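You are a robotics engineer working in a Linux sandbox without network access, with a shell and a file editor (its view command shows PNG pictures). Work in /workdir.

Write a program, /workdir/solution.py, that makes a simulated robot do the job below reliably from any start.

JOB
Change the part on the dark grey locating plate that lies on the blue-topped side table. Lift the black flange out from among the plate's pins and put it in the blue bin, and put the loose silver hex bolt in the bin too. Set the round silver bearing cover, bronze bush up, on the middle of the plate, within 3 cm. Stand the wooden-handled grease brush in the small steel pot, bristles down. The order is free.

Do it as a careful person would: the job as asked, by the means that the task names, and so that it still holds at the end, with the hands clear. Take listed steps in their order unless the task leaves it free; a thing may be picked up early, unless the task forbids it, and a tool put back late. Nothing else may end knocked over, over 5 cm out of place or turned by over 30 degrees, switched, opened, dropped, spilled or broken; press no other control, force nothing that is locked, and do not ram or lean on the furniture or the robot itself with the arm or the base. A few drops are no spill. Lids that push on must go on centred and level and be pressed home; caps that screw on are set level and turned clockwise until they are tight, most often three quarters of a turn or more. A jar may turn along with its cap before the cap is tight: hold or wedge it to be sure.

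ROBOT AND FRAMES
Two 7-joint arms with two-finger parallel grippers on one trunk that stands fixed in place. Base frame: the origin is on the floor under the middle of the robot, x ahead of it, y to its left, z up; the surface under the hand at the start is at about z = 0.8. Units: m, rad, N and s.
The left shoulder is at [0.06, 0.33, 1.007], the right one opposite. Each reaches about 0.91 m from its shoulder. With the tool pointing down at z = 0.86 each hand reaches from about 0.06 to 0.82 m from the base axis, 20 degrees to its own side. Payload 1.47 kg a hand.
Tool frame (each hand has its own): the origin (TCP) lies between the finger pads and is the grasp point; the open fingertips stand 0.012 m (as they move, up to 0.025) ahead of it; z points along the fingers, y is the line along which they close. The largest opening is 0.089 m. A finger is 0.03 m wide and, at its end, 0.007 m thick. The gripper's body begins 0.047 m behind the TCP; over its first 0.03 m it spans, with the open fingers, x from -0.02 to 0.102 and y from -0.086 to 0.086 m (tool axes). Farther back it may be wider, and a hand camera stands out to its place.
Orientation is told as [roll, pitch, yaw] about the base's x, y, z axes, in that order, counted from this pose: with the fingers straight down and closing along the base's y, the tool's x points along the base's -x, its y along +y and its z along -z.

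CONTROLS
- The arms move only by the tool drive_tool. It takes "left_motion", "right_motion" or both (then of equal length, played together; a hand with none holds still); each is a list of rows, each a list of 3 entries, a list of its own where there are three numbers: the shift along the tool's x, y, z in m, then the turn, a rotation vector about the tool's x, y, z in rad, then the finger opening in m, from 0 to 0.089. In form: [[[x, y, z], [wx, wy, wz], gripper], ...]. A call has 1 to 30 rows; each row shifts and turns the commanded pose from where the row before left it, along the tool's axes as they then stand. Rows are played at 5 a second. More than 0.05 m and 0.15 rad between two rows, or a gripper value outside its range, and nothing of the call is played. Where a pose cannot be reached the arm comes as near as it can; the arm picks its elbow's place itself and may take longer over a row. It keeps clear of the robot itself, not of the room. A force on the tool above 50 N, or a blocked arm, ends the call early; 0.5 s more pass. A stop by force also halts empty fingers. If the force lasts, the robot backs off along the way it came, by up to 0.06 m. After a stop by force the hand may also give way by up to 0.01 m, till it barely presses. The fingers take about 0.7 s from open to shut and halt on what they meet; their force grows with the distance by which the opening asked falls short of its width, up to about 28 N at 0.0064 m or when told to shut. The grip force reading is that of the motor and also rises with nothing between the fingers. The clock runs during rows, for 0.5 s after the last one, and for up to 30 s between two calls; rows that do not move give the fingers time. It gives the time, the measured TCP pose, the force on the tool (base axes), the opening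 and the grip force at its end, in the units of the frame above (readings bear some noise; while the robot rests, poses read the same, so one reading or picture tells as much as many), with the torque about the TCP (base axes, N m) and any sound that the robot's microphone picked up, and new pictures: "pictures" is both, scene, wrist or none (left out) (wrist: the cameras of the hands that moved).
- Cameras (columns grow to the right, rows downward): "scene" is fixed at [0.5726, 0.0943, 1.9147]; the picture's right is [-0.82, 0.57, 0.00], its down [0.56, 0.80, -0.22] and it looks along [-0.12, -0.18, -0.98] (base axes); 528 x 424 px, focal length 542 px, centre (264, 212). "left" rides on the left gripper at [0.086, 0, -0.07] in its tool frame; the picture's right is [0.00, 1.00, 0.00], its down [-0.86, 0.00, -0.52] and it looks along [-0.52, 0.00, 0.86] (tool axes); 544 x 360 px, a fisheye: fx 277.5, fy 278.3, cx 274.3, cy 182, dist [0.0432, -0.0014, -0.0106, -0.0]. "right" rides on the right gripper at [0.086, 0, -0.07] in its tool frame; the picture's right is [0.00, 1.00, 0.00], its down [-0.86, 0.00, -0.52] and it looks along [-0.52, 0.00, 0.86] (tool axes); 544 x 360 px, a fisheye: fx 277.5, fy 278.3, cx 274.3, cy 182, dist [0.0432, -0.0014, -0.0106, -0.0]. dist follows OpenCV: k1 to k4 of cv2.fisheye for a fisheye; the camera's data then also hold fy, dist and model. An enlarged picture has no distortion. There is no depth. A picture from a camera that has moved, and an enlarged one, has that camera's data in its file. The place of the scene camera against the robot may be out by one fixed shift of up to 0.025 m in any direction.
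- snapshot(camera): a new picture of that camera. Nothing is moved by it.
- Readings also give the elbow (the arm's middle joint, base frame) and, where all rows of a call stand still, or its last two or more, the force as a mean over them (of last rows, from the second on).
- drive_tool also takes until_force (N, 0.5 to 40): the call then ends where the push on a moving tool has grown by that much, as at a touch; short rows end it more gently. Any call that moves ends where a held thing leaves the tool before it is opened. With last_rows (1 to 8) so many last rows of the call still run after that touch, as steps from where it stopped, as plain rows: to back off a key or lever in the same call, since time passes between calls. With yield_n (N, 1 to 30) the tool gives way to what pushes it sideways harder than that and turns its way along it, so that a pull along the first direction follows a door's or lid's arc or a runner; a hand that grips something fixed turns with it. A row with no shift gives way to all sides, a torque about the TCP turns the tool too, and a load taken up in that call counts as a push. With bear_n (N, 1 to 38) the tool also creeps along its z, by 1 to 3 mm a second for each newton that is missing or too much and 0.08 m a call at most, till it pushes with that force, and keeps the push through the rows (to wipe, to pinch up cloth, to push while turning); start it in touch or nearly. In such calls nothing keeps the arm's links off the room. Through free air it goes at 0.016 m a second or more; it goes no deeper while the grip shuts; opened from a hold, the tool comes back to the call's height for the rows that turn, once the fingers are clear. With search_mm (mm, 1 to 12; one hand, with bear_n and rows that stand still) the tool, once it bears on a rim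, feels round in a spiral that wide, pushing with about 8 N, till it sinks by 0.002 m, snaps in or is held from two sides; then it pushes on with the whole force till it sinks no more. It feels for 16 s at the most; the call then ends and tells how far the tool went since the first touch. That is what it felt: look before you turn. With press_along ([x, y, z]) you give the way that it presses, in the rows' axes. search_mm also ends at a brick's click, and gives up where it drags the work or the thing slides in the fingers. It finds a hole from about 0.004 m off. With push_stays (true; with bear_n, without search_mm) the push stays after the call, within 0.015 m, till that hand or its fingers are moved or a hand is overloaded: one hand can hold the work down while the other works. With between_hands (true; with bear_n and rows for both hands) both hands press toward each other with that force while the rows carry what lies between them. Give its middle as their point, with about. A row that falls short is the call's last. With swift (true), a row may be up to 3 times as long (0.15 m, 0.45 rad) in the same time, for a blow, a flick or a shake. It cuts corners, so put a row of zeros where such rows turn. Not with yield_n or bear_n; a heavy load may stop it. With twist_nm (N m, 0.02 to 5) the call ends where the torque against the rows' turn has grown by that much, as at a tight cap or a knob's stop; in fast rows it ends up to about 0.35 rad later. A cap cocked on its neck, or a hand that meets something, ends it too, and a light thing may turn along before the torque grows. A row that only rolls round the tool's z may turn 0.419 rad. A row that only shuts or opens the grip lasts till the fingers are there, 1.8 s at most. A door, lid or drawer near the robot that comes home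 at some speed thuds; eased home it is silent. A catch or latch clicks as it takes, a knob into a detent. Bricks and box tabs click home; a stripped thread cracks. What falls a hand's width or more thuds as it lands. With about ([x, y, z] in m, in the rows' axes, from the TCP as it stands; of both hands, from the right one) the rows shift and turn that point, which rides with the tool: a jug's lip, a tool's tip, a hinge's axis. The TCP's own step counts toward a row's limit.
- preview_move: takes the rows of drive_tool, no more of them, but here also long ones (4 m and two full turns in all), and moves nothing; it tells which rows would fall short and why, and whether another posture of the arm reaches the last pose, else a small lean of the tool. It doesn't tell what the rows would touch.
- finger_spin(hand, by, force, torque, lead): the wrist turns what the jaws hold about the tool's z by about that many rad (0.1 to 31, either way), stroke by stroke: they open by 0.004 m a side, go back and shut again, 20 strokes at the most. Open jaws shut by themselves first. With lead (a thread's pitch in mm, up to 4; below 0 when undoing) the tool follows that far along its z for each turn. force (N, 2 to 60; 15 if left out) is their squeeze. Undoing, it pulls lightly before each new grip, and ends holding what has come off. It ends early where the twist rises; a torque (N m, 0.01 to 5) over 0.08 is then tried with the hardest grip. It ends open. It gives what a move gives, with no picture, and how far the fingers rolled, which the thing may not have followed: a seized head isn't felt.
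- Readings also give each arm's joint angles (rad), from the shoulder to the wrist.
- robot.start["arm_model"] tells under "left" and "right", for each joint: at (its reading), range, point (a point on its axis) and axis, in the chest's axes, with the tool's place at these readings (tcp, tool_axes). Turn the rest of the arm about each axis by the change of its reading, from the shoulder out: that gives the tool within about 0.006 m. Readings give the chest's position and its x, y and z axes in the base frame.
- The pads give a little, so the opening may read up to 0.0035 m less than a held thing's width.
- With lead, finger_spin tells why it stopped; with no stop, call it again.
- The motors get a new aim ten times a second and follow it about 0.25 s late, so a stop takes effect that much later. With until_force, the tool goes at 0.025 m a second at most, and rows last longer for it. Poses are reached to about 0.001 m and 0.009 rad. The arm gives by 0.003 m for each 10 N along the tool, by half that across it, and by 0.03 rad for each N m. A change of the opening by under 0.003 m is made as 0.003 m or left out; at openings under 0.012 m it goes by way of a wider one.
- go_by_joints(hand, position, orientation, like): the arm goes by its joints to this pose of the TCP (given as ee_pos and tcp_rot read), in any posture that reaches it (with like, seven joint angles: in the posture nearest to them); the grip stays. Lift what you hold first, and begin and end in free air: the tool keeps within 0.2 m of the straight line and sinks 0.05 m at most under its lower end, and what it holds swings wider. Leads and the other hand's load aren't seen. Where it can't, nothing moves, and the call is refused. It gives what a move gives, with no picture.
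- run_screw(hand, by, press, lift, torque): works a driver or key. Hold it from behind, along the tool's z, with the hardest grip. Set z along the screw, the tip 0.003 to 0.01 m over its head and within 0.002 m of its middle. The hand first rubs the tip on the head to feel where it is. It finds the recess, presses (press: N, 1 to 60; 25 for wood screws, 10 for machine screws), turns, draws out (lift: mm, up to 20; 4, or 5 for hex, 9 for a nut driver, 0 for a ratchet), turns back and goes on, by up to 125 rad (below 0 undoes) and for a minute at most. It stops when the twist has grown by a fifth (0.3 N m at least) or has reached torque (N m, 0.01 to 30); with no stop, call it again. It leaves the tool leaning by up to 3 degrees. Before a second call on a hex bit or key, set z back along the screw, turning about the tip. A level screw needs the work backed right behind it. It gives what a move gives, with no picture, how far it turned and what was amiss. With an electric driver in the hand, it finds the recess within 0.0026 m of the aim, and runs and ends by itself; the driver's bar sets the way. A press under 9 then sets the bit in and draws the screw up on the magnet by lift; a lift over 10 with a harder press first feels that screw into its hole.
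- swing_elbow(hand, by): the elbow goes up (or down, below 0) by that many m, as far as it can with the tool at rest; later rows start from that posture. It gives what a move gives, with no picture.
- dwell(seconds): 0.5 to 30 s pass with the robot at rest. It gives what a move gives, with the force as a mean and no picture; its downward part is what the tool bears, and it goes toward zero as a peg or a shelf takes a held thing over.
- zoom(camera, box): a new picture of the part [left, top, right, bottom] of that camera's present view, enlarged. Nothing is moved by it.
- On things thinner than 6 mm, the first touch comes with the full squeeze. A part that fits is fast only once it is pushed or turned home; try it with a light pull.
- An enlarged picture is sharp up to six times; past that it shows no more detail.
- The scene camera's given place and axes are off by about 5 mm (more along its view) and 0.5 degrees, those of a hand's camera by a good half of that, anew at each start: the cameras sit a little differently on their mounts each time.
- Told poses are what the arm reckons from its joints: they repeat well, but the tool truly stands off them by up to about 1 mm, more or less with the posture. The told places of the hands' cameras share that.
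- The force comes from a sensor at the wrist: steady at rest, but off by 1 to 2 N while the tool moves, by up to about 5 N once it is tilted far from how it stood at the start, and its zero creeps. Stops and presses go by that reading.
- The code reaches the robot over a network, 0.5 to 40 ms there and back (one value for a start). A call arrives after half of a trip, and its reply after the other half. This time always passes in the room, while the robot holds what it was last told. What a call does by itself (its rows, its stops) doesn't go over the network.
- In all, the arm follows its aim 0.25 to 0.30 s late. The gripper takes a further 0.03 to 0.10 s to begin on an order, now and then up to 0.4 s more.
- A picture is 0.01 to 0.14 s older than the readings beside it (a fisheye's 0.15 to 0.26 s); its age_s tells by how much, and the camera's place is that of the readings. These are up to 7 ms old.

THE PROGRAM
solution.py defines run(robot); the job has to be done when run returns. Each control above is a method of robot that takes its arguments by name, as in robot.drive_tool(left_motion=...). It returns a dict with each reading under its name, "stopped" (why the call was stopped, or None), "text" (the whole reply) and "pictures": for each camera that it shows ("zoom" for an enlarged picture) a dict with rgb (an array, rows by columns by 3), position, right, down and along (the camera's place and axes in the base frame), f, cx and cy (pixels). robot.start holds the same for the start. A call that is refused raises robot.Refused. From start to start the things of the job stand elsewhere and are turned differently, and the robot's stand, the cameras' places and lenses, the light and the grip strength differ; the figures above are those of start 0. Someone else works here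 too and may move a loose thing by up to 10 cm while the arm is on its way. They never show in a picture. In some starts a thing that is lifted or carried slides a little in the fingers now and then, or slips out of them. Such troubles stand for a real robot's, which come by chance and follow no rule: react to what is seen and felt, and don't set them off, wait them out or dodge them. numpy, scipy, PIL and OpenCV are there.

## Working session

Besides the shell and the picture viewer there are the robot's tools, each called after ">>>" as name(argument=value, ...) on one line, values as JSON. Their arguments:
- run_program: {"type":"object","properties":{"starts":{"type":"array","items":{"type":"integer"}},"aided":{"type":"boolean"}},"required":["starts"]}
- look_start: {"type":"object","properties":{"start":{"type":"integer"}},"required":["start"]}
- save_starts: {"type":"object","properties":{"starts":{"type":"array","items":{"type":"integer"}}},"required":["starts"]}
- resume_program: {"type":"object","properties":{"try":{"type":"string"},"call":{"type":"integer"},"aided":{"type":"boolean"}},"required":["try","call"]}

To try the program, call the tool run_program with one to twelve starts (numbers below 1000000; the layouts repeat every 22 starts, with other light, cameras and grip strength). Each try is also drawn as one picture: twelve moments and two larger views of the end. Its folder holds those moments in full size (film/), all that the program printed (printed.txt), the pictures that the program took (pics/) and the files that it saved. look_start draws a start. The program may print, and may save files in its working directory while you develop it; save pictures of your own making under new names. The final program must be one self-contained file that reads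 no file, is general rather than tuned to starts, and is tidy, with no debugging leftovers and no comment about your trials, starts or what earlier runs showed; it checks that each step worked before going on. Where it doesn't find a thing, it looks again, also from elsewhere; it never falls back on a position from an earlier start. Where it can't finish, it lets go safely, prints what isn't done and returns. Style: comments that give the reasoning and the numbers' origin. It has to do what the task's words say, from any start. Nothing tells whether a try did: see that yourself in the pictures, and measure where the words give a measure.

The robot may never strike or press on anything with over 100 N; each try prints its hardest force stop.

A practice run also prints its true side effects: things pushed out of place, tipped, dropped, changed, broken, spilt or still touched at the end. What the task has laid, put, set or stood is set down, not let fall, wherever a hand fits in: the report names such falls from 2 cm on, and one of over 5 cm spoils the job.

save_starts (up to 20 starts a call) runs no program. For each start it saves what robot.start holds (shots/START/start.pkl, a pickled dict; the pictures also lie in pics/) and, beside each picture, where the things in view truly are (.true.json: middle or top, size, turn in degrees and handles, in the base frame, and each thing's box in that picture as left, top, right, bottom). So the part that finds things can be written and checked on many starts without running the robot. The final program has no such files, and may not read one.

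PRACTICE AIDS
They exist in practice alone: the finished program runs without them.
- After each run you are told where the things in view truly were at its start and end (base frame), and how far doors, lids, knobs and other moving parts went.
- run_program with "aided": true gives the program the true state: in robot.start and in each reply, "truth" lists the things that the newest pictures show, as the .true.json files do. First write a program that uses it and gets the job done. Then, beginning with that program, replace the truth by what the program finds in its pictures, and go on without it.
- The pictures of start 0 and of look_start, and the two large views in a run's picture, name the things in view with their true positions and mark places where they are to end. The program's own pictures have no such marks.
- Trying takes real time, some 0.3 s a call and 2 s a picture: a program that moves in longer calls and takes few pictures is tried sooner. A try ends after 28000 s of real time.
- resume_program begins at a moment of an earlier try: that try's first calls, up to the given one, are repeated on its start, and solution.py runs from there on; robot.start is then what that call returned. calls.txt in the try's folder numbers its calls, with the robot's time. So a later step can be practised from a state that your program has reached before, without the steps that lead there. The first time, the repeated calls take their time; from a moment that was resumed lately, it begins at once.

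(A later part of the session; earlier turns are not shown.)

```bash
cd /workdir && cat src/a_shapes.py src/c_plan.py
```

```text
"""Change the part on the locating plate and tidy away the bolt and the brush.

Each thing is known by its shape only; where it is comes from the pictures.
Each transfer runs: find everything from above, plan grip and set-down together, look again
from close by, grip, check the width, carry, look again, lower until it touches, let go.
The next look from above checks the result; whatever is not in its place then is done again.
Units are m, rad and N, in the robot's base frame unless a comment says otherwise.
"""
from collections import namedtuple
from functools import lru_cache
from itertools import product

import cv2
import numpy as np
from scipy.spatial import ConvexHull, cKDTree
from scipy.spatial.transform import Rotation, Slerp

# ---------------------------------------------------------------------------
# Shapes. Sizes were measured on close pictures of the parts and of the gripper.
# ---------------------------------------------------------------------------

UP = np.array([0.0, 0.0, 1.0])
TABLE_Z = 0.8                       # from the task
OPEN = 0.089                        # the gripper's largest opening

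# Round things as outlines of (radius, height), standing the way they are to end.
PROFILE = {
    'flange': [(0.0125, 0), (0.056, 0), (0.056, 0.012), (0.024, 0.012), (0.024, 0.055),
               (0.02, 0.065), (0.0125, 0.065)],
    'cover': [(0.0155, 0), (0.042, 0), (0.042, 0.008), (0.026, 0.008), (0.026, 0.03),
              (0.0155, 0.03), (0.0155, 0.044), (0.0105, 0.044)],
    'pot': [(0, 0), (0.0245, 0), (0.0255, 0.08), (0.0228, 0.08)],
    'brush': [(0, 0), (0.0108, 0), (0.012, 0.025), (0.011, 0.045), (0.0087, 0.155),
              (0.005, 0.165), (0, 0.165)],
    'bolt': [(0, 0), (0.009, 0), (0.009, 0.008), (0.005, 0.008), (0.005, 0.048), (0, 0.048)],
}
LYING = {'brush': 0.012, 'bolt': 0.008}     # these lie on their side, with the axis this high
LEVER = {'plate': 0.165, 'bin': 0.12, 'brush': 0.08, 'bolt': 0.024}        # half lengths of the oblong things
POT_FLOOR = 0.004
PLATE_HALF, PLATE_TOP = (0.125, 0.165), 0.014
PINS = [(0.055, -0.092), (-0.08, 0.054), (0.055, 0.074)]        # from the plate's middle
PIN_PROFILE = [(0.025, 0.014), (0.025, 0.034), (0.011, 0.05), (0.01, 0.078), (0.004, 0.092), (0, 0.092)]
# The bin's x runs from its low front wall to its back wall, which has a ledge inside.
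# Over the front wall the side walls turn inward by as much as that ledge.
BIN_HALF, BIN_FOOT = (0.1175, 0.0735), (0.114, 0.07)
BIN_TOP, BIN_LIP, BIN_FLOOR, BIN_WALL, BIN_LEDGE = 0.125, 0.063, 0.003, 0.003, 0.011


class Frame(namedtuple('Frame', 'p R')):
    """A place and the axes there (the columns of R)."""

    def apply(self, points):
        return np.asarray(points) @ self.R.T + self.p

    def inverse(self):
        return Frame(-self.R.T @ self.p, self.R.T)

    def __matmul__(self, other):
        return Frame(self.apply(other.p), self.R @ other.R)

    @property
    def axis(self):
        return self.R[:, 2]


class Pose(namedtuple('Pose', 'p heading tilt')):
    """A tool pose with the fingers closing along a level line.

    heading is the compass direction of the camera's side of the tool; a positive tilt
    swings the fingers from straight down toward it, which raises the camera.
    """

    @property
    def frame(self):
        return Frame(self.p, turn('z', self.heading) @ turn('y', -self.tilt) @ np.diag([1.0, -1.0, -1.0]))

    def at_height(self, z):
        return self._replace(p=np.array([self.p[0], self.p[1], z]))

    def raised(self, by):
        return self._replace(p=self.p + by * UP)


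STILL = Frame(np.zeros(3), np.eye(3))


def turn(axis, angle):
    return Rotation.from_euler(axis, angle).as_matrix()


def wrap(angle):
    return (angle + np.pi) % (2 * np.pi) - np.pi


def unit(v):
    return v / (np.linalg.norm(v, axis=-1, keepdims=True) + 1e-12)


def bearing(v):
    return np.arctan2(v[..., 1], v[..., 0])


def level(angle):
    """The level unit vector at this bearing."""
    return np.stack([np.cos(angle), np.sin(angle), np.zeros_like(angle)], -1)


def apart(a, b):
    """The distance between two places as seen from above."""
    return float(np.hypot(a[0] - b[0], a[1] - b[1]))


def spaced(a, b, step):
    """Points from a to b, at most step apart."""
    return np.linspace(a, b, int(np.ceil(np.linalg.norm(np.subtract(b, a)) / step)) + 1)


def revolve(profile, step):
    """Points on the surface of a round thing."""
    rings = [r * level(np.linspace(0, 2 * np.pi, int(2 * np.pi * r / step) + 2)) + z * UP
             for a, b in zip(profile, profile[1:]) for r, z in spaced(a, b, step)]
    return np.vstack(rings)


def block(low, high, step):
    """Points on the faces of a box."""
    grid = np.stack(np.meshgrid(*[spaced(a, b, step) for a, b in zip(low, high)]), -1).reshape(-1, 3)
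    return grid[(np.isclose(grid, low) | np.isclose(grid, high)).any(1)]


@lru_cache(None)
def solid_parts(name, step):
    """A thing's surface as point sets, each about convex, without the faces that others stand on."""
    if name == 'plate':
        return [revolve(PIN_PROFILE, step) + [x, y, 0] for x, y in PINS]
    if name == 'bin':
        x, y = BIN_HALF
        return [block((-x, y - BIN_WALL, 0), (x, y, BIN_TOP), step),
                block((-x, -y, 0), (x, BIN_WALL - y, BIN_TOP), step),
                block((x - BIN_LEDGE, -y, 0), (x, y, BIN_TOP), step),
                block((-x, -y, 0), (2 * BIN_WALL - x, y, BIN_LIP), step),
                block((-x, y - BIN_LEDGE, 0), (BIN_WALL - x, y, BIN_TOP), step),
                block((-x, -y, 0), (BIN_WALL - x, BIN_LEDGE - y, BIN_TOP), step)]
    profile = PROFILE[name]
    return [revolve(pair, step) for pair in zip(profile, profile[1:])]


def middle(name, thing):
    return thing.apply([0, 0, PROFILE[name][-1][1] / 2]) if name in PROFILE else thing.p


def radius_of(name):
    return max(radius for radius, _ in PROFILE[name])


def yaw_of(name, thing):
    """Which way a thing points; 0 for one that is round from above."""
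    return bearing(thing.axis) if name in LYING else 0.0 if name in PROFILE else bearing(thing.R[:, 0])


def shifted_by(name, before, after):
    """How far a thing's outer parts have moved."""
    return (apart(middle(name, before), middle(name, after))
            + LEVER.get(name, 0) * abs(wrap(yaw_of(name, after) - yaw_of(name, before))))


def ground_at(things, places):
    """The height of what one would stand on at these places: table, plate or the bin's floor."""
    places = np.asarray(places)[..., :2]
    ground = np.full(places.shape[:-1], TABLE_Z)
    for name, half, z in (('plate', PLATE_HALF, PLATE_TOP), ('bin', BIN_HALF, BIN_FLOOR)):
        if name in things:
            over = (np.abs((places - things[name].p[:2]) @ things[name].R[:2, :2]) < half).all(-1)
            ground = np.where(over, TABLE_Z + z, ground)
    return ground


def gap_to(things, places):
    """How far each place is, as seen from above, from anything that stands up from the ground."""
    solids = np.vstack([thing.apply(part) for name, thing in things.items() for part in solid_parts(name, 0.01)])
    return cKDTree(solids[:, :2]).query(places[..., :2])[0]


def depth_within(outline, places):
    """How far inside the convex hull of an outline each place lies; below 0 outside."""
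    sides = ConvexHull(outline).equations
    return -(places[..., :2] @ sides[:, :2].T + sides[:, 2]).max(-1)


def supports(name, things):
    """Plate and bin stand on the table; the others may also rest on or in those two."""
    return things if name in PROFILE else {}


def by_opening(opening, values):
    """The finger linkage was measured at these four openings."""
    return float(np.interp(opening, [0.02, 0.045, 0.06, OPEN], values))


def finger_reach(opening):
    """How far the fingertips stand ahead of the TCP."""
    return by_opening(opening, [0.025, 0.0235, 0.021, 0.012])


@lru_cache(100)
def hand_parts(opening, step):
    """The gripper's surface in the tool frame, as convex point sets."""
    parts = [block((-0.022, -0.051, -0.08), (0.03, 0.051, -0.047), step),           # palm, thickening backward
             block((-0.03, -0.05, -0.11), (0.034, 0.05, -0.08), step),
             block((-0.038, -0.047, -0.15), (0.038, 0.047, -0.11), step),
             revolve([(0.04, -0.27), (0.04, -0.15)], step),                         # wrist
             block((-0.057, -0.016, -0.119), (-0.03, 0.016, -0.083), step),         # box on the back
             block([-0.013] * 3, [0.013] * 3, step) @ turn('y', -0.54).T + [0.091, 0, -0.083],   # camera
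             spaced((0.035, 0, -0.12), (0.08, 0, -0.09), step)]                     # its stalk
    tip, half = finger_reach(opening), opening / 2
    # The outer link runs from the finger's root out to a knuckle and back into the palm.
    knuckle = (0, by_opening(opening, [0.061, 0.072, 0.0775, 0.086]),
               by_opening(opening, [-0.044, -0.051, -0.056, -0.069]))
    link = np.vstack([spaced((0, half + 0.016, tip - 0.042), knuckle, step),
                      spaced(knuckle, (0, 0.05, knuckle[2] - 0.022), step), [(0, half, tip - 0.05)]])
    finger = [block((-0.015, half, tip - 0.05), (0.015, half + 0.007, tip), step),
              block((-0.012, half, tip - 0.05), (0.012, half + 0.014, tip - 0.011), step),
              np.vstack([link + [x, 0, 0] for x in spaced(-0.007, 0.007, step)])]
    return parts + finger + [part * [1, -1, 1] for part in finger]


# ---------------------------------------------------------------------------
# Planning: which grips and set-downs are in reach, and how much room each leaves.
# ---------------------------------------------------------------------------

HANDS = ('right', 'left')
# From the arm model: the wrist joint lies 0.247 behind the TCP and 0.076 beside the tool's
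# axis; upper arm and forearm together span 0.649, of which a bent elbow may use 0.635.
WRIST_BACK, WRIST_ASIDE, ARM_SPAN = 0.247, 0.076, 0.635
NEAREST_WRIST = 0.23                # closer to the shoulder's column the arm folds onto itself
NEAREST_OTHER = 0.18                # closer to the other shoulder's column the arms meet
MOST_SPIN = 2.5                     # the last joint ends at 3.05; the rest is for the elbow's swing
MOST_TILT = 1.4                     # nearer to level than this, the forearm comes down among the things
CRUISE_Z = TABLE_Z + BIN_TOP + 0.02         # hand and load cross the table above this
MARGINS = (0.002, 0.004, 0.006, 0.008, 0.01, 0.014, 0.02)
HEADINGS = np.radians(np.arange(-180, 180, 10))
BOUNCE = 0.14                       # a thing that slips out may bounce about as far as it falls

# A family of grips in which the thing sits alike in the hand. width is the thing's width
# between the pads, enter the opening to come in with and leave the one to let go with.
Grip = namedtuple('Grip', 'tilt places headings liking width enter leave')
Option = namedtuple('Option', 'score room hand pose')


class HeightMap:
    """The top of everything on the table. The hand comes and goes straight up and down,
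    so a pose that lies above this map can also be reached without touching anything."""

    CELL, CORNER, SIZE = 0.002, np.array([-0.1, -0.7]), (650, 700)

    def __init__(self, things):
        places = np.moveaxis(np.indices(self.SIZE) + 0.5, 0, -1) * self.CELL + self.CORNER
        ground = ground_at(things, places).astype(np.float32)
        tops = np.zeros(self.SIZE, np.float32)
        for name, frame in things.items():
            x, y, z = frame.apply(np.vstack(solid_parts(name, 0.0013))).T
            np.maximum.at(tops.ravel(), self._cells(x, y), z.astype(np.float32))
        self.grown = []
        for margin in MARGINS:
            n = round(margin / self.CELL)
            disc = (np.hypot(*np.mgrid[-n:n + 1, -n:n + 1]) <= n + 0.01).astype(np.uint8)
            # Things are meant to touch the ground, so it gets no margin upward.
            self.grown.append(np.maximum(cv2.dilate(ground, disc) - 0.002,
                                         cv2.dilate(tops, disc) + margin).ravel())

    def _cells(self, x, y):
        i = np.clip(((x - self.CORNER[0]) / self.CELL).astype(int), 0, self.SIZE[0] - 1)
        j = np.clip(((y - self.CORNER[1]) / self.CELL).astype(int), 0, self.SIZE[1] - 1)
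        return i * self.SIZE[1] + j

    def room(self, points, tilt, places, headings):
        """The largest margin that these tool points keep in each pose; 0 where they would touch."""
        points = Pose(np.zeros(3), 0.0, tilt).frame.apply(points)
        points = points[points[:, 2] + places[:, 2].min() < self.grown[-1].max()]
        points = points[np.argsort(points[:, 2])]
        underside = np.unique(np.round(points[:, :2] / 0.003), axis=0, return_index=True)[1]
        x, y, z = points[underside].T
        room = np.zeros(len(places))
        for batch in np.array_split(np.arange(len(places)), len(places) // 300 + 1):
            c, s, p = np.cos(headings[batch, None]), np.sin(headings[batch, None]), places[batch]
            cells, heights = self._cells(p[:, :1] + c * x - s * y, p[:, 1:2] + s * x + c * y), p[:, 2:] + z
            for margin, grown in zip(MARGINS, self.grown):
                free = (heights > grown[cells]).all(1)
                batch, cells, heights = batch[free], cells[free], heights[free]
                room[batch] = margin
        return room


def strain(shoulder, tilt, places, headings):
    """About 0 for an easy pose, 1 at the edge of what the arm can do, infinite beyond."""
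    along = np.sin(tilt) * level(headings) - np.cos(tilt) * UP
    back = places - WRIST_BACK * along - shoulder
    out = level(bearing(back))
    aside = unit(out - (out * along).sum(-1, keepdims=True) * along)
    span = np.linalg.norm(back - WRIST_ASIDE * aside + (CRUISE_Z - TABLE_Z) * UP, axis=-1)      # longest on the way in
    worst = np.maximum.reduce([np.full(len(places), 1 + (abs(tilt) - MOST_TILT) / 0.2),
                               (np.abs(wrap(headings - bearing(back))) / MOST_SPIN) ** 3,
                               1 + (span - ARM_SPAN) / 0.04,
                               1 + (NEAREST_WRIST - np.hypot(back[:, 0], back[:, 1])) / 0.08,
                               1 + (NEAREST_OTHER - np.hypot(back[:, 0], back[:, 1] + 2 * shoulder[1])) / 0.08,
                               1 + (np.abs(back[:, 1] + shoulder[1]) - WORK_REACH) / 0.04])
    return np.where(worst <= 1, worst, np.inf)


def rank(shoulders, heights, points, tilt, places, headings, liking):
    """The usable poses as options, best first. Scores count in metres of room."""
    strains = {hand: strain(shoulder, tilt, places, headings) for hand, shoulder in shoulders.items()}
    usable = np.flatnonzero(np.isfinite(np.min(list(strains.values()), axis=0)))
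    if not len(usable):
        return []
    room = heights.room(points, tilt, places[usable], headings[usable])
    liking = np.broadcast_to(liking, len(places))
    # The square root makes the first millimetres of room count most.
    options = [Option(np.sqrt(r * MARGINS[-1]) + liking[i] - 0.003 * s[i], r, hand, Pose(places[i], headings[i], tilt))
               for hand, s in strains.items() for i, r in zip(usable, room) if r > 0 and np.isfinite(s[i])]
    return sorted(options, key=lambda option: -option.score)


def lowest_fingertip(width, tilt):
    """How far under the TCP the lower corner of a 0.03 wide finger lies."""
    return finger_reach(width) * np.cos(tilt) + 0.015 * abs(np.sin(tilt))


def low_grip(spot, ground, heading, tilt, liking, width, enter, leave):
    """A grip on something that lies, with the fingertips 1.5 mm over the ground."""
    # Tilted fingers reach down with one corner only, so that corner goes toward the spot.
    corner = finger_reach(width) * np.sin(tilt) - 0.015 * np.cos(tilt) * np.clip(tilt / 0.7, -1, 1)
    place = spot - corner * level(heading)
    place[2] = ground + 0.0015 + lowest_fingertip(width, tilt)
    return Grip(tilt, place[None], np.array([heading]), liking, width, enter, leave)


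def grips(name, thing, things):
    """The ways to take hold of a thing."""
    ground, along = float(ground_at(things, middle(name, thing))), bearing(thing.axis)
    in_bin = ground == TABLE_Z + BIN_FLOOR
    raised = 0.04 * np.hypot(*thing.axis[:2])           # a leaning disc is this much higher under an open finger
    if name == 'flange':
        # The firmest grip takes the whole hub, with the fingertips 3 mm over the disc.
        for tilt in np.radians([10, 20, 27, 34, 42, 50]):
            hub = thing.apply([0, 0, 0.015 + raised + lowest_fingertip(0.048, tilt)])
            places = hub - 0.005 * np.sin(tilt) * level(HEADINGS)
            yield Grip(tilt, places, HEADINGS, 0.004 - 0.004 * tilt, 0.048, 0.072, 0.062)
        # For the bin the pads take only the hub's upper 25 mm. That, and the TCP standing 6 mm past the
        # hub's axis, keeps palm and camera off the walls; the knuckles can spare 3.5 mm a side to open.
        places = thing.apply([0, 0, max(0.054, 0.042 + raised)]) + 0.006 * level(HEADINGS)
        for tilt in np.radians([8, 14, 20, 27]):
            yield Grip(tilt, places, HEADINGS, -0.004 * tilt, 0.048, 0.058 if in_bin else 0.072, 0.055)
    elif name == 'cover':
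        # By the boss, with the fingertips 3 mm over the disc; the bush slides, so it is left alone.
        for tilt in np.radians([10, 20, 28, 35, 42]):
            boss = thing.apply([0, 0, 0.011 + raised + lowest_fingertip(0.052, tilt)])
            yield Grip(tilt, np.tile(boss, (len(HEADINGS), 1)), HEADINGS, -0.004 * tilt, 0.052, 0.076, 0.066)
    elif name == 'brush':
        # Leaning toward the bristles shares the quarter turn that stands the brush up between grip
        # and set-down. 0.11 from the bristles' end, the fingers stay over the 0.08 high pot.
        for station, tilt in product((0.11, 0.125), np.radians([20, 30, 40, 50])):
            liking = -0.2 * (station - 0.11) - 0.005 * abs(tilt - 0.7)
            yield low_grip(thing.apply([0, 0, station]), ground, along + np.pi, tilt, liking, 0.02, 0.042, 0.06)
        # Out of a tight place any grip on the handle will do, to lay it down elsewhere.
        for station, side, tilt in product((0.062, 0.09, 0.145), (0, np.pi), np.radians([-20, 0, 40])):
            yield low_grip(thing.apply([0, 0, station]), ground, along + side, tilt, -0.01, 0.02, 0.042, 0.06)
    else:
        shank = thing.apply([0, 0, 0.029])
        for side, tilt in product((0, np.pi), np.radians([-30, -20, -10, -5, 0, 15, 30, 45])):
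            # Across the shank. Askew, the fingers open wider and swing the bolt into line as they close.
            for skew in np.radians([-45, -30, -15, 0, 15, 30, 45]):
                for enter in (0.038, 0.024):
                    yield low_grip(shank, ground, along + side + skew, tilt,
                                   0.3 * (enter - 0.038) - 0.008 * abs(tilt) - 0.012 * abs(skew),
                                   0.01, round(enter + 0.03 * abs(skew), 3), 0.021)
            # End to end, for a bolt that lies close along a wall; its flat ends square it up from 12 degrees off.
            # Upright pads are wide enough to take it 6 mm off their middle.
            for skew, aside in product(np.radians([-12, 0, 12]), (-0.006, 0, 0.006) if abs(tilt) < 0.2 else (0,)):
                yield low_grip(thing.apply([0, aside, 0.024]), ground, along + side + skew + np.pi / 2, tilt,
                               -0.006 - 0.006 * abs(tilt) - 0.012 * abs(skew) - 0.2 * abs(aside), 0.048, 0.068, 0.058)


def as_gripped(name, tool, thing):
    """The thing in the tool's frame once the fingers have closed: they centre it and swing it into line."""
    in_hand = tool.inverse() @ thing
    swing = np.eye(3)
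    if abs(in_hand.axis[1]) < 0.9:          # else it is held end to end
        swing = Rotation.align_vectors(in_hand.axis * [1, 0, 1], in_hand.axis)[0].as_matrix()
    centre = middle(name, in_hand)
    return Frame(centre * [1, 0, 1] - swing @ centre, swing) @ in_hand


def free_spots(name, things, table):
    """Places on the table to put a thing down between two grips, and the liking for each."""
    grid = np.mgrid[0.3:0.75:0.015, -0.35:0.35:0.015].reshape(2, -1).T
    radius, gap, depth = LEVER.get(name, radius_of(name)), gap_to(things, grid), depth_within(table, grid)
    flat = ground_at(things, grid[:, None] + (radius + 0.02) * level(HEADINGS)[:, :2]).max(1) == TABLE_Z
    # Open fingers need up to 0.1 around them, and a thing that falls may bounce as far toward the table's edge.
    liking = 0.2 * np.minimum(gap - 0.1, 0) + 0.1 * np.minimum(depth - 0.12, 0)
    liking -= 0.02 * np.hypot(grid[:, 0] - 0.45, grid[:, 1])        # both arms reach well round (0.45, 0)
    best = [i for i in np.argsort(-liking) if flat[i] and depth[i] > radius + 0.02][:25]
    return np.c_[grid[best], np.full(len(best), TABLE_Z)], liking[best]


def bends(name, track, things, table):
    """Sideways shifts for the places along a load's track, best first. A load should pass over open table,
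    where a slip does no harm; over another thing it could topple, or topple that."""
    phase, aside = np.linspace(0, np.pi, len(track)), np.cross(UP, track[-1] - track[0])
    shifts = np.array([np.outer(bow * np.sin(phase) + wave * np.sin(2 * phase), aside)
                       for bow, wave in product(np.linspace(-0.6, 0.6, 13), np.linspace(-0.3, 0.3, 7))])
    tracks = track + shifts
    places, lengths = (tracks[:, 1:] + tracks[:, :-1]) / 2, np.linalg.norm(np.diff(tracks, axis=1), axis=2)
    harm = ramp(gap_to(things, places) - radius_of(name), 0.03, -0.01) + ramp(depth_within(table, places), BOUNCE, 0)
    # A stretch in harm's way is worth a detour five times as long.
    return shifts[np.argsort(((1 + 5 * harm) * lengths).sum(1))]


def goal_spots(name, things):
    """Where a thing may end, and the liking for each spot."""
    if name == 'cover':
        return things['plate'].apply([[0, 0, PLATE_TOP]]), np.zeros(1)
    if name == 'brush':
        return things['pot'].apply([[0, 0, POT_FLOOR]]), np.zeros(1)
    # The flange goes toward one end, best the back, which leaves the bolt a place on the floor at the other.
    along = [-0.038, -0.03, 0.022, 0.03, 0.038] if name == 'flange' else np.linspace(-0.084, 0.084, 25)
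    x, y = [g.ravel() for g in np.meshgrid(along, np.linspace(-1, 1, 5) * (0.006 if name == 'flange' else 0.016))]
    liking = 0.04 * x if name == 'flange' else -0.01 * x
    return things['bin'].apply(np.c_[x, y, np.full(len(x), BIN_FLOOR)]), liking - 0.1 * np.abs(y)


def set_downs(shoulders, heights, name, in_hand, grip, spots, liking):
    """Options for setting the held thing down on one of the spots. liking has a row for each spot."""
    into_pot = name == 'brush' and (spots[:, 2] > TABLE_Z).any()
    upright = np.arctan2(in_hand.axis[0], -in_hand.axis[2])
    # What lay is laid down as it lay. What stood is turned back upright after a slide, but by 0.2 at most:
    # beyond that it hangs loosely, would only swing back, and rights itself as it lands.
    tilt = upright if into_pot else grip.tilt if name in LYING else np.clip(upright, grip.tilt - 0.2, grip.tilt + 0.2)
    load = in_hand.apply(np.vstack(solid_parts(name, 0.003)))
    tilted = Pose(np.zeros(3), 0.0, tilt).frame
    foot = tilted.apply(middle(name, in_hand))
    foot[2] = tilted.apply(load)[:, 2].min()
    offsets = foot[0] * level(HEADINGS) + foot[1] * level(HEADINGS + np.pi / 2) + foot[2] * UP
    points = hand_parts(grip.leave, 0.004) + ([] if into_pot else [load])
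    if name == 'brush' and not into_pot:        # bristles away from the robot suit the next grip
        liking = liking - 0.008 * np.sign(in_hand.axis[0]) * np.cos(HEADINGS)
    return rank(shoulders, heights, np.vstack(points), tilt, (spots[:, None] - offsets).reshape(-1, 3),
                np.tile(HEADINGS, len(spots)), np.broadcast_to(liking, (len(spots), len(HEADINGS))).ravel())
```

```bash
cd /workdir && cat src/d_arms.py src/e_world.py src/z_spy.py; cat dev/t_plan2.py dev/sum.sh
```

```text
# ---------------------------------------------------------------------------
# Moving the arms.
# ---------------------------------------------------------------------------

# Parked arms point this far to their side, where they hide nothing of the table. Beside the table the hand
# keeps within this radius of the shoulder: the gearbox on the bench there begins at 0.6, and the camera adds 0.11.
PARK_BEARING, PARK_RADIUS, PARK_Z = 1.15, 0.43, 1.12


class Setback(Exception):
    """A step did not work out; the job looks around again and makes a new plan."""


class Arms:
    """Turns poses into drive_tool rows and keeps the newest readings."""

    def __init__(self, robot):
        self.robot, self.readings = robot, robot.start
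        chest = Frame(np.array(robot.start['chest position']), np.array(robot.start['chest axes']).T)
        self.shoulders = {hand: chest.apply(robot.start['arm_model'][hand]['point'][1]) for hand in HANDS}
        self.opening = {hand: OPEN for hand in HANDS}

    def frame(self, hand):
        axes = turn('xyz', self.readings[hand + '_tcp_rot']) @ np.diag([-1.0, 1.0, -1.0])
        return Frame(np.array(self.readings[hand + '_ee_pos']), axes)

    def pose(self, hand):
        p, axes = self.frame(hand)
        return Pose(p, bearing(axes[:, 1]) + np.pi / 2, np.arctan2(axes[2, 0], -axes[2, 2]))

    def width(self, hand):
        return self.readings[hand + '_width']

    def parts(self, hand):
        """Hand and arm as convex point sets."""
        tool, elbow = self.frame(hand), np.array(self.readings[hand + '_elbow'])
        wrist, ball = tool.apply([0, 0, -WRIST_BACK]), 0.09 * unit(block([-1] * 3, [1] * 3, 1))
        return ([tool.apply(part) for part in hand_parts(round(self.width(hand), 3), 0.01)]
                + [np.vstack([elbow + ball, end + ball]) for end in (wrist, self.shoulders[hand])])

    def parking(self, hand):
        heading = np.copysign(PARK_BEARING, self.shoulders[hand][1])
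        return Pose(self.shoulders[hand] + PARK_RADIUS * level(heading), heading, 0.0).at_height(PARK_Z)

    def is_parked(self, hand):
        return apart(self.pose(hand).p, self.parking(hand).p) < 0.03

    def park(self, hand):
        """Swing aside from a pose that is clear of everything."""
        parking = self.parking(hand)
        for _ in range(3):
            if self.is_parked(hand):
                return
            self.follow(hand, self.arc(hand, self.pose(hand), parking))
            # With the upper arm upright, joints 1 and 3 can wind up against each other. Going by
            # joints unwinds them; it swings wide, so it is done only once the hand is there.
            if self.is_parked(hand):
                self.readings = self.robot.go_by_joints(
                    hand=hand, position=parking.p.tolist(), orientation=[0, 0, float(wrap(parking.heading + np.pi))],
                    like=[-PARK_BEARING, 0, 0, np.pi / 2, 0, np.pi / 2, 0])

    def arc(self, hand, start, end):
        """Poses that swing the hand round the shoulder, which stays in reach and
        never takes the last joint through the gap in its range."""
        shoulder = self.shoulders[hand]

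        def wrist(pose):
            return pose.p - WRIST_BACK * pose.frame.axis

        def polar(pose):
            to_wrist = bearing(wrist(pose) - shoulder)
            return [apart(pose.p, shoulder), apart(wrist(pose), shoulder), bearing(pose.p - shoulder),
                    to_wrist + wrap(pose.heading - to_wrist), pose.tilt, pose.p[2]]

        poses = []
        for radius, wrist_radius, angle, heading, tilt, z in np.linspace(polar(start), polar(end), 10)[1:-1]:
            pose = Pose(shoulder + radius * level(angle), heading, tilt).at_height(z)
            limit = PARK_RADIUS + 1.5 * max(0, 0.1 - angle * np.sign(shoulder[1]))
            excess = max(0, radius - limit, apart(wrist(pose), shoulder) - np.clip(wrist_radius, PARK_RADIUS, limit))
            poses.append(pose._replace(p=pose.p - excess * level(angle)))
        return poses + [end]

    def _rows(self, hand, frames):
        steps = [a.inverse() @ b for a, b in zip(frames, frames[1:])]
        return [[step.p.tolist(), Rotation.from_matrix(step.R).as_rotvec().tolist(), self.opening[hand]]
                for step in steps]

    def can_follow(self, hand, poses):
        rows = self._rows(hand, [self.frame(hand)] + [pose.frame for pose in poses])
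        reply = self.robot.preview_move(**{hand + '_motion': rows})
        return 'would fall short' not in reply['text']

    def follow(self, hand, poses, stride=0.04, **guard):
        """Go through the poses, stride per row at most. Gives the reason if the robot stopped early."""
        frames = [self.frame(hand)] + [pose.frame for pose in poses]
        # A row may turn 0.15 rad; turning slows along with the stride.
        costs = [max(np.linalg.norm(shift) / stride, np.linalg.norm(spin) / min(0.14, 4 * stride), 1e-6)
                 for shift, spin, _ in self._rows(hand, frames)]
        stations = np.r_[0, np.cumsum(costs)]
        # Short rows at both ends start and stop a load gently.
        count = int(np.ceil(stations[-1])) + (2 if stations[-1] > 0.5 else 0)
        speeds = np.minimum(np.minimum(np.arange(1, count + 1), np.arange(count, 0, -1)), 3)
        times = np.minimum(np.r_[0, np.cumsum(speeds)] / speeds.sum() * stations[-1], stations[-1])
        places = np.stack([np.interp(times, stations, c) for c in np.array([f.p for f in frames]).T], -1)
        axes = Slerp(stations, Rotation.from_matrix([f.R for f in frames]))(times).as_matrix()
        # The last row stands still, so that the next picture shows the hand at rest.
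        frames = [Frame(*pair) for pair in zip(places, axes)] + frames[-1:]
        for first in range(0, len(frames) - 1, 30):
            leg = frames[first:first + 31]
            self.readings = self.robot.drive_tool(**{hand + '_motion': self._rows(hand, leg)}, **guard)
            if self.readings['stopped']:
                return self.readings['stopped']
            # Taking up the flange's 12 N bends the arm by 4 mm; more than twice that is a miss.
            shift, spin, _ = self._rows(hand, [self.frame(hand), leg[-1]])[0]
            if np.linalg.norm(shift) > 0.009 or np.linalg.norm(spin) > 0.08:
                return 'the pose was not reached'
        return None

    def go(self, hand, poses, **how):
        stopped = self.follow(hand, poses, **how)
        if stopped:
            raise Setback(stopped)

    def set_fingers(self, hand, opening):
        self.opening[hand] = opening
        self.readings = self.robot.drive_tool(**{hand + '_motion': [[[0, 0, 0], [0, 0, 0], opening]] * 3})



# ---------------------------------------------------------------------------
# Keeping track of where the things are.
# ---------------------------------------------------------------------------

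THINGS = ('plate', 'bin', 'flange', 'cover', 'pot', 'brush', 'bolt')       # the large ones, which hide others, first
# Blur and grain cost a right match about a quarter of its fit. Stray edges give a wrong one less than
# CHANCE; one that overlaps the right one shares some of its edges and may pass FOUND, but not SURE.
CHANCE, FOUND, SURE = 0.3, 0.45, 0.6
IN_VIEW = 0.3                       # the least share of a thing's marks to judge it by

Load = namedtuple('Load', 'name hand grip in_hand')


def line_of_sight(view, name, frame):
    """From the top of a thing, over its middle, to the camera."""
    top = frame.apply(np.vstack(solid_parts(name, 0.01)))[:, 2].max()
    return view.camera.p - [*middle(name, frame)[:2], top]


def in_plain_view(view, name, match):
    return match.seen > 0.5 and unit(line_of_sight(view, name, match.frame))[2] > STEEP


def brush_in(pot, view):
    """The brush, if it stands in this pot: its wood then covers a third of the mouth or more."""
    mouth = pot.apply(revolve([(0, 0.08), (0.0228, 0.08)], 0.002))
    wood = view.read(view.soften(0.001, mouth[0]), mouth, UP, WARM) * view.shows(mouth)
    return Frame(pot.p + POT_FLOOR * UP, np.eye(3)) if wood.mean() > 0.12 else None


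class World:
    """What is known of the things on the table and in the hand, and the cameras that tell it."""

    def __init__(self, robot, arms):
        self.robot, self.arms = robot, arms
        self.things, self.doubt, self.last_seen = {}, {}, {}
        self.load = self.table = self.standing_brush = None
        pictures = robot.start['pictures']
        self.colours = {camera: table_colour(picture) for camera, picture in pictures.items()}
        self.errors = {'scene': STILL}
        for hand in HANDS:
            view = View(pictures[hand], self.colours[hand])
            self.errors[hand] = camera_error(view, finger_outline(arms.frame(hand)), STILL, view.camera.axis)

    def others(self, name):
        """All that stands or lies about, but for this thing."""
        things = dict(self.things, brush=self.standing_brush) if self.standing_brush else self.things
        return {other: frame for other, frame in things.items() if other != name}

    def overview(self):
        """The scene in four enlarged quarters, which give about 1.3 mm a pixel: enough for the bolt."""
        v, u = [size // 2 for size in self.robot.start['pictures']['scene']['rgb'].shape[:2]]
        tiles = [[self.robot.zoom(camera='scene', box=[left, top, left + u, top + v])['pictures']['zoom']
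                  for left in (0, u)] for top in (0, v)]
        return dict(tiles[0][0], rgb=np.vstack([np.hstack([tile['rgb'] for tile in row]) for row in tiles]))

    def view(self, camera):
        """A new picture, with what the robot and its load hide marked. A hand's camera first measures its load."""
        if camera == 'scene':
            picture, parts = self.overview(), [part for hand in HANDS for part in self.arms.parts(hand)]
        else:
            picture = self.robot.snapshot(camera=camera)['pictures'][camera]
            parts = [part for part in self.arms.parts(camera)
                     if ((part - picture['position']) @ picture['along']).min() > 0.015]    # those ahead of the lens
        view = View(picture, self.colours[camera], parts, self.errors[camera])
        if self.load:
            if camera == self.load.hand:
                self.measure_load(view)
            held = self.arms.frame(self.load.hand) @ self.load.in_hand
            view.cover([held.apply(part) for part in solid_parts(self.load.name, 0.01)])
        return view

    def believable(self, name, match):
        """A good match, and on the table: the yellow line on the floor has the brush's colour and width."""
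        if match.fit < FOUND or match.seen < IN_VIEW:
            return False
        return name not in PROFILE or depth_within(self.table, middle(name, match.frame)) > -0.03

    def note(self, name, match, view):
        """Take a match for the thing's place, unless it only repeats a better one."""
        sight = line_of_sight(view, name, match.frame)
        # 1 mm from the arm and a quarter of a degree from the camera, stretched by a slanting view.
        doubt = (0.001 + 0.004 * np.linalg.norm(sight)) / max(unit(sight)[2], 0.1) / np.sqrt(match.seen)
        if (name not in self.things or doubt < 1.2 * self.doubt[name]
                or shifted_by(name, self.things[name], match.frame) > 1.5 * doubt + self.doubt[name]):
            self.things[name], self.doubt[name] = match.frame, doubt

    def follow(self, view, name, thorough):
        """Find a thing where it was or as far off as someone may have moved it.
        Gives True if it was found, False if its place is empty and None if its place is hidden."""
        others = self.others(name)
        match = refine_resting(view, name, self.things[name], others)
        if match.seen < IN_VIEW:
            return None
        plain = in_plain_view(view, name, match)
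        if thorough or (plain and match.fit < SURE):
            rival = search(view, name, middle(name, self.things[name]), 0.14, others)
            # Where its head mirrors the bin, the bolt fits better the wrong way round. The head's colour
            # makes 0.15 of the fit, so once it has been seen from close by a rival must win by more.
            lead = 0.2 if name == 'bolt' and self.doubt[name] < 0.003 else 0.04
            if self.believable(name, rival) and in_plain_view(view, name, rival) and rival.fit > match.fit + lead:
                match = rival
        if self.believable(name, match):
            self.note(name, match, view)
            return True
        # For the same reason a poor fit, even in plain view, does not tell that the bolt is gone.
        return False if match.fit < CHANCE or (plain and name != 'bolt') else None

    def look(self, hand, target=None):
        """Bring all that this hand's camera sees up to date. The target must not be gone."""
        view = self.view(hand)
        found = {name: self.follow(view, name, name == target) for name in list(self.things)}
        if target and not found[target]:
            from_above = self.follow(self.view('scene'), target, True)
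            if not from_above and False in (found[target], from_above):
                raise Setback(f'the {target} is not where it was')

    def measure_load(self, view):
        """Between flat pads a thing can slide two ways and turn about the line along which they close."""
        name, hand, _, in_hand = self.load
        if name == 'bolt':                  # its marks hold only from above, and the bin leaves it room to spare
            return
        tool = self.arms.frame(hand)
        x, y, z = tool.R.T

        def fitted(frame, off):
            return refine(view, name, frame, [off * x, off * z, 0.001 * y], [12 * off * y], self.things)

        held = tool @ in_hand
        match = fitted(held, 0.002)
        for drop in (0, 0.012):
            slid = fitted(fitted(Frame(held.p - drop * UP, held.R), 0.008).frame, 0.002)
            if slid.fit > match.fit + 0.02:
                match = slid
        if match.fit > FOUND and match.seen > 0.5:
            self.load = self.load._replace(in_hand=tool.inverse() @ match.frame)

    def survey(self):
        """Find everything anew in the scene camera. Gives that view."""
        view = self.view('scene')
        self.table = table_outline(view)
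        self.last_seen, self.things, self.standing_brush = self.things, {}, None
        self.find_missing(view, WORK_MIDDLE, WORK_REACH)
        return view

    def find_missing(self, view, centre, reach):
        for name in self.missing():
            match = search(view, name, centre, reach, self.others(name))
            if name in self.last_seen:
                brush = name == 'pot' and brush_in(self.last_seen[name], view)
                others = dict(self.things, brush=brush) if brush else self.others(name)
                stayed = refine_resting(view, name, self.last_seen[name], others)
                if self.believable(name, stayed) and stayed.fit > match.fit - 0.05:
                    match, self.things[name] = stayed, self.last_seen[name]
            if self.believable(name, match):
                self.note(name, match, view)
                if name not in PROFILE:     # the table goes on under plate and bin
                    foot = rectangle(PLATE_HALF if name == 'plate' else BIN_FOOT, 0, 0)[0]
                    self.table = np.vstack([self.table, match.frame.apply(foot)[:, :2]])
        if 'brush' in self.missing() and 'pot' in self.things:
            self.standing_brush = brush_in(self.things['pot'], view)

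    def missing(self):
        return [name for name in THINGS if name not in self.others(None)]

    def correct_scene_camera(self, overview, hand):
        """The scene camera's place may be out by 25 mm; what a hand's camera sees tells by how much."""
        view, close = self.view(hand), {}
        for name, frame in self.things.items():
            match = search(view, name, middle(name, frame), 0.05, close)
            if match.fit > FOUND and match.seen > 0.5:
                close[name] = match.frame
        if len(close) < 2:
            return False
        shift = np.median([middle(name, self.things[name]) - middle(name, close[name]) for name in close], axis=0)
        self.errors['scene'] = camera_error(overview, edges_of(close, overview.camera.p), Frame(shift, np.eye(3)), UP)
        return True


# ---- DEV ONLY: logging; truth is only compared, never used
NAMES={'dark drive flange':'flange','parts bin':'bin','hex bolt':'bolt','bearing cover':'cover','dark locating plate':'plate','grease brush':'brush','brush pot':'pot'}
import time as _time, pickle as _pickle
_LOG=open('log.txt','w',buffering=1)
class Spy:
    def __init__(s,r): s.r=r; s.start=r.start; s.Refused=r.Refused; s.truth={}; s.n=0; s.t=0; s.note(r.start)
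    def note(s,rep):
        s.t=rep.get('time_s',s.t)
        for t in rep.get('truth',[]):
            if t['name'] in NAMES and 'centre' in t: s.truth[NAMES[t['name']]]=t
    def __getattr__(s,k):
        def f(**a):
            s.n+=1; rep=getattr(s.r,k)(**a); s.note(rep)
            if rep.get('stopped'): L('stop',rep['stopped'][:90],[(rep[h+'_ee_pos'],rep[h+'_force'],rep[h+'_width']) for h in HANDS if h+'_motion' in a])
            if k=='preview_move' and 'would fall short' in rep['text']: L('preview',rep['text'][:150])
            if 'heard' in rep: L('heard',rep['heard'])
            return rep
        return f
def L(*a): print('%3d %5.1f'%(SPY.n,SPY.t),*a,file=_LOG)
def _errs(w):
    o=[]; T=dict(w.things)
    if w.load: T[w.load.name]=w.arms.frame(w.load.hand)@w.load.in_hand
    for n,f in T.items():
        c=f.apply([0,0,.015]) if n=='cover' else middle(n,f)
        if n in SPY.truth:
            t=SPY.truth[n]; e=apart(c,t['centre'])*1000
            dy=np.degrees(wrap(yaw_of(n,f)-np.radians(t['yaw']+90))) if n=='bin' else 0
            o.append('%s%s %.0f%s%s'%('*' if w.load and n==w.load.name else '',n[:3],e,'/%.0fdeg'%dy if abs(dy)>1.5 else '','!!' if e>8 else ''))
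        else:
            old=_SEEN.get(n)
            if not(w.load and n==w.load.name) and (old is None or apart(old,c)>.004): o.append('%s@%s'%(n[:3],c.round(3))); _SEEN[n]=c
    return ' '.join(o)
_SEEN={}
def _wrap(cls,name,after):
    old=getattr(cls,name)
    def new(self,*a,**k):
        try: r=old(self,*a,**k)
        except Setback as e:
            if name in('transfer','empty_hand','survey'): L('SETBACK in',name,e)
            if name=='plan': _pickle.dump(({n:tuple(f) for n,f in self.world.things.items()},self.world.table,a),open('noplan_%d.pkl'%SPY.n,'wb'))
            raise
        after(self,r,*a); return r
    setattr(cls,name,new)
def _opt(o): return None if not o else '%s room %.0f h%.0f t%.0f %s'%(o.hand,o.room*1000,*np.degrees(o.pose[1:3]),o.pose.p.round(3))
_wrap(World,'look',lambda w,r,*a:L('look',*a,_errs(w),*([middle(w.load.name,w.load.in_hand).round(3),w.arms.width(w.load.hand)] if w.load else [])))
_wrap(World,'follow',lambda w,r,v,n,th:(r is False or (th and not r)) and L('  follow',n,r,v.picture['rgb'].shape))
_wrap(World,'survey',lambda w,r:L('survey',_errs(w),'missing',w.missing(),[(n,t['centre'],t['tilt']) for n,t in SPY.truth.items() if n in w.missing() or (n not in LYING and t['tilt']>3)]))
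_wrap(Job,'plan',lambda j,p,n:L('PLAN',n,'staged' if p.staged else '',_opt(p.pick),'->',_opt(p.put)))
_wrap(Job,'choose_set_down',lambda j,o,st,c:(not c or not o or apart(c.pose.p,o.pose.p)>.004 or o.room!=c.room) and L('  put',st,_opt(o)))
_wrap(Job,'transfer',lambda j,r,n:L('DONE',n))
_wrap(Job,'empty_hand',lambda j,r:None)
_wrap(Job,'survey',lambda j,r:None)
_REC=open('views.pkl','wb')
def _rec(w,v,cam):
    ok,png=cv2.imencode('.png',v.picture['rgb'])
    _pickle.dump(dict(n=SPY.n,cam=cam,pic=dict(v.picture,rgb=png),covered=cv2.imencode('.png',v.covered)[1],colour=w.colours[cam],error=tuple(w.errors[cam]),things={n:tuple(f) for n,f in w.things.items()},doubt=dict(w.doubt),table=w.table,
      load=w.load and (w.load.name,w.load.hand,tuple(w.load.in_hand)),truth=dict(SPY.truth),readings={k:x for k,x in w.arms.readings.items() if k not in('pictures','truth','arm_model')}),_REC); _REC.flush()
_wrap(World,'view',_rec)
_run=run
def run(robot):
    global SPY
    SPY=Spy(robot); t0=_time.process_time(); _run(SPY); L('END cpu',round(_time.process_time()-t0))
from data import *
import time
G=src('a_shapes','b_vision','c_plan','d_arms','e_world','f_job')
class Fake:
    Refused=KeyError
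    def __init__(s,n): s.start=load(n)
    def preview_move(s,**k): return {'text':''}
def fakejob(s=0):
    j=G['Job'](Fake(s)); j.arms.park=lambda h:None; return j
def opt(o): return '%s %.0f h%.0f t%.0f'%(o.hand[0],o.room*1000,*np.degrees(o.pose[1:3]))
def setup(j,s):
    T={n:G['Frame'](*f) for n,f in from_truth(truth(s).values()).items()}; j.world.things=T
    j.world.table=T['plate'].apply([[-.46,-.19,0],[.18,-.19,0],[.18,.37,0],[-.46,.37,0]])[:,:2].astype(np.float32); return T
def playout(j,n):
    T=j.world.things; o=[]; j.staged=set()
    for k in range(3):
        try: p=j.plan(n)
        except G['Setback']: o.append(n+' NOPLAN'); break
        o.append('%s%s %s>%s'%(n[:3],'*' if p.staged else '',opt(p.pick),opt(p.put)[2:])); T[n]=p.put.pose.frame@G['as_gripped'](n,p.pick.pose.frame,T[n])
        if not p.staged:
            if n in('flange','bolt'): o[-1]+=' x%.0f'%(1000*T['bin'].inverse().apply(G['middle'](n,T[n]))[0])
            break
        j.staged.add(n)
    return o
if __name__=='__main__':
    j=fakejob()
    for s in range(22):
        setup(j,s); t0=time.time()
        if len(j.world.things)<7: setup(j,s+22)
        if len(j.world.things)<7: print(s,'incomplete'); continue
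        print(s,' | '.join(x for n in ('flange','bolt') for x in playout(j,n)),'%.0fs'%(time.time()-t0))
#!/bin/bash
for d in /workdir/runs/$1_*; do echo "== $(basename $d) $(grep -c PLAN $d/log.txt) plans, $(tail -1 $d/log.txt)"; tail -n +2 $d/log.txt | grep -E 'SETBACK|!!|heard|False \(|missing \[.[a-z]' | cut -c1-${2:-150} | head -${3:-14}; grep -h -E "Not done|Stopped|Error" $d/printed.txt; done
```

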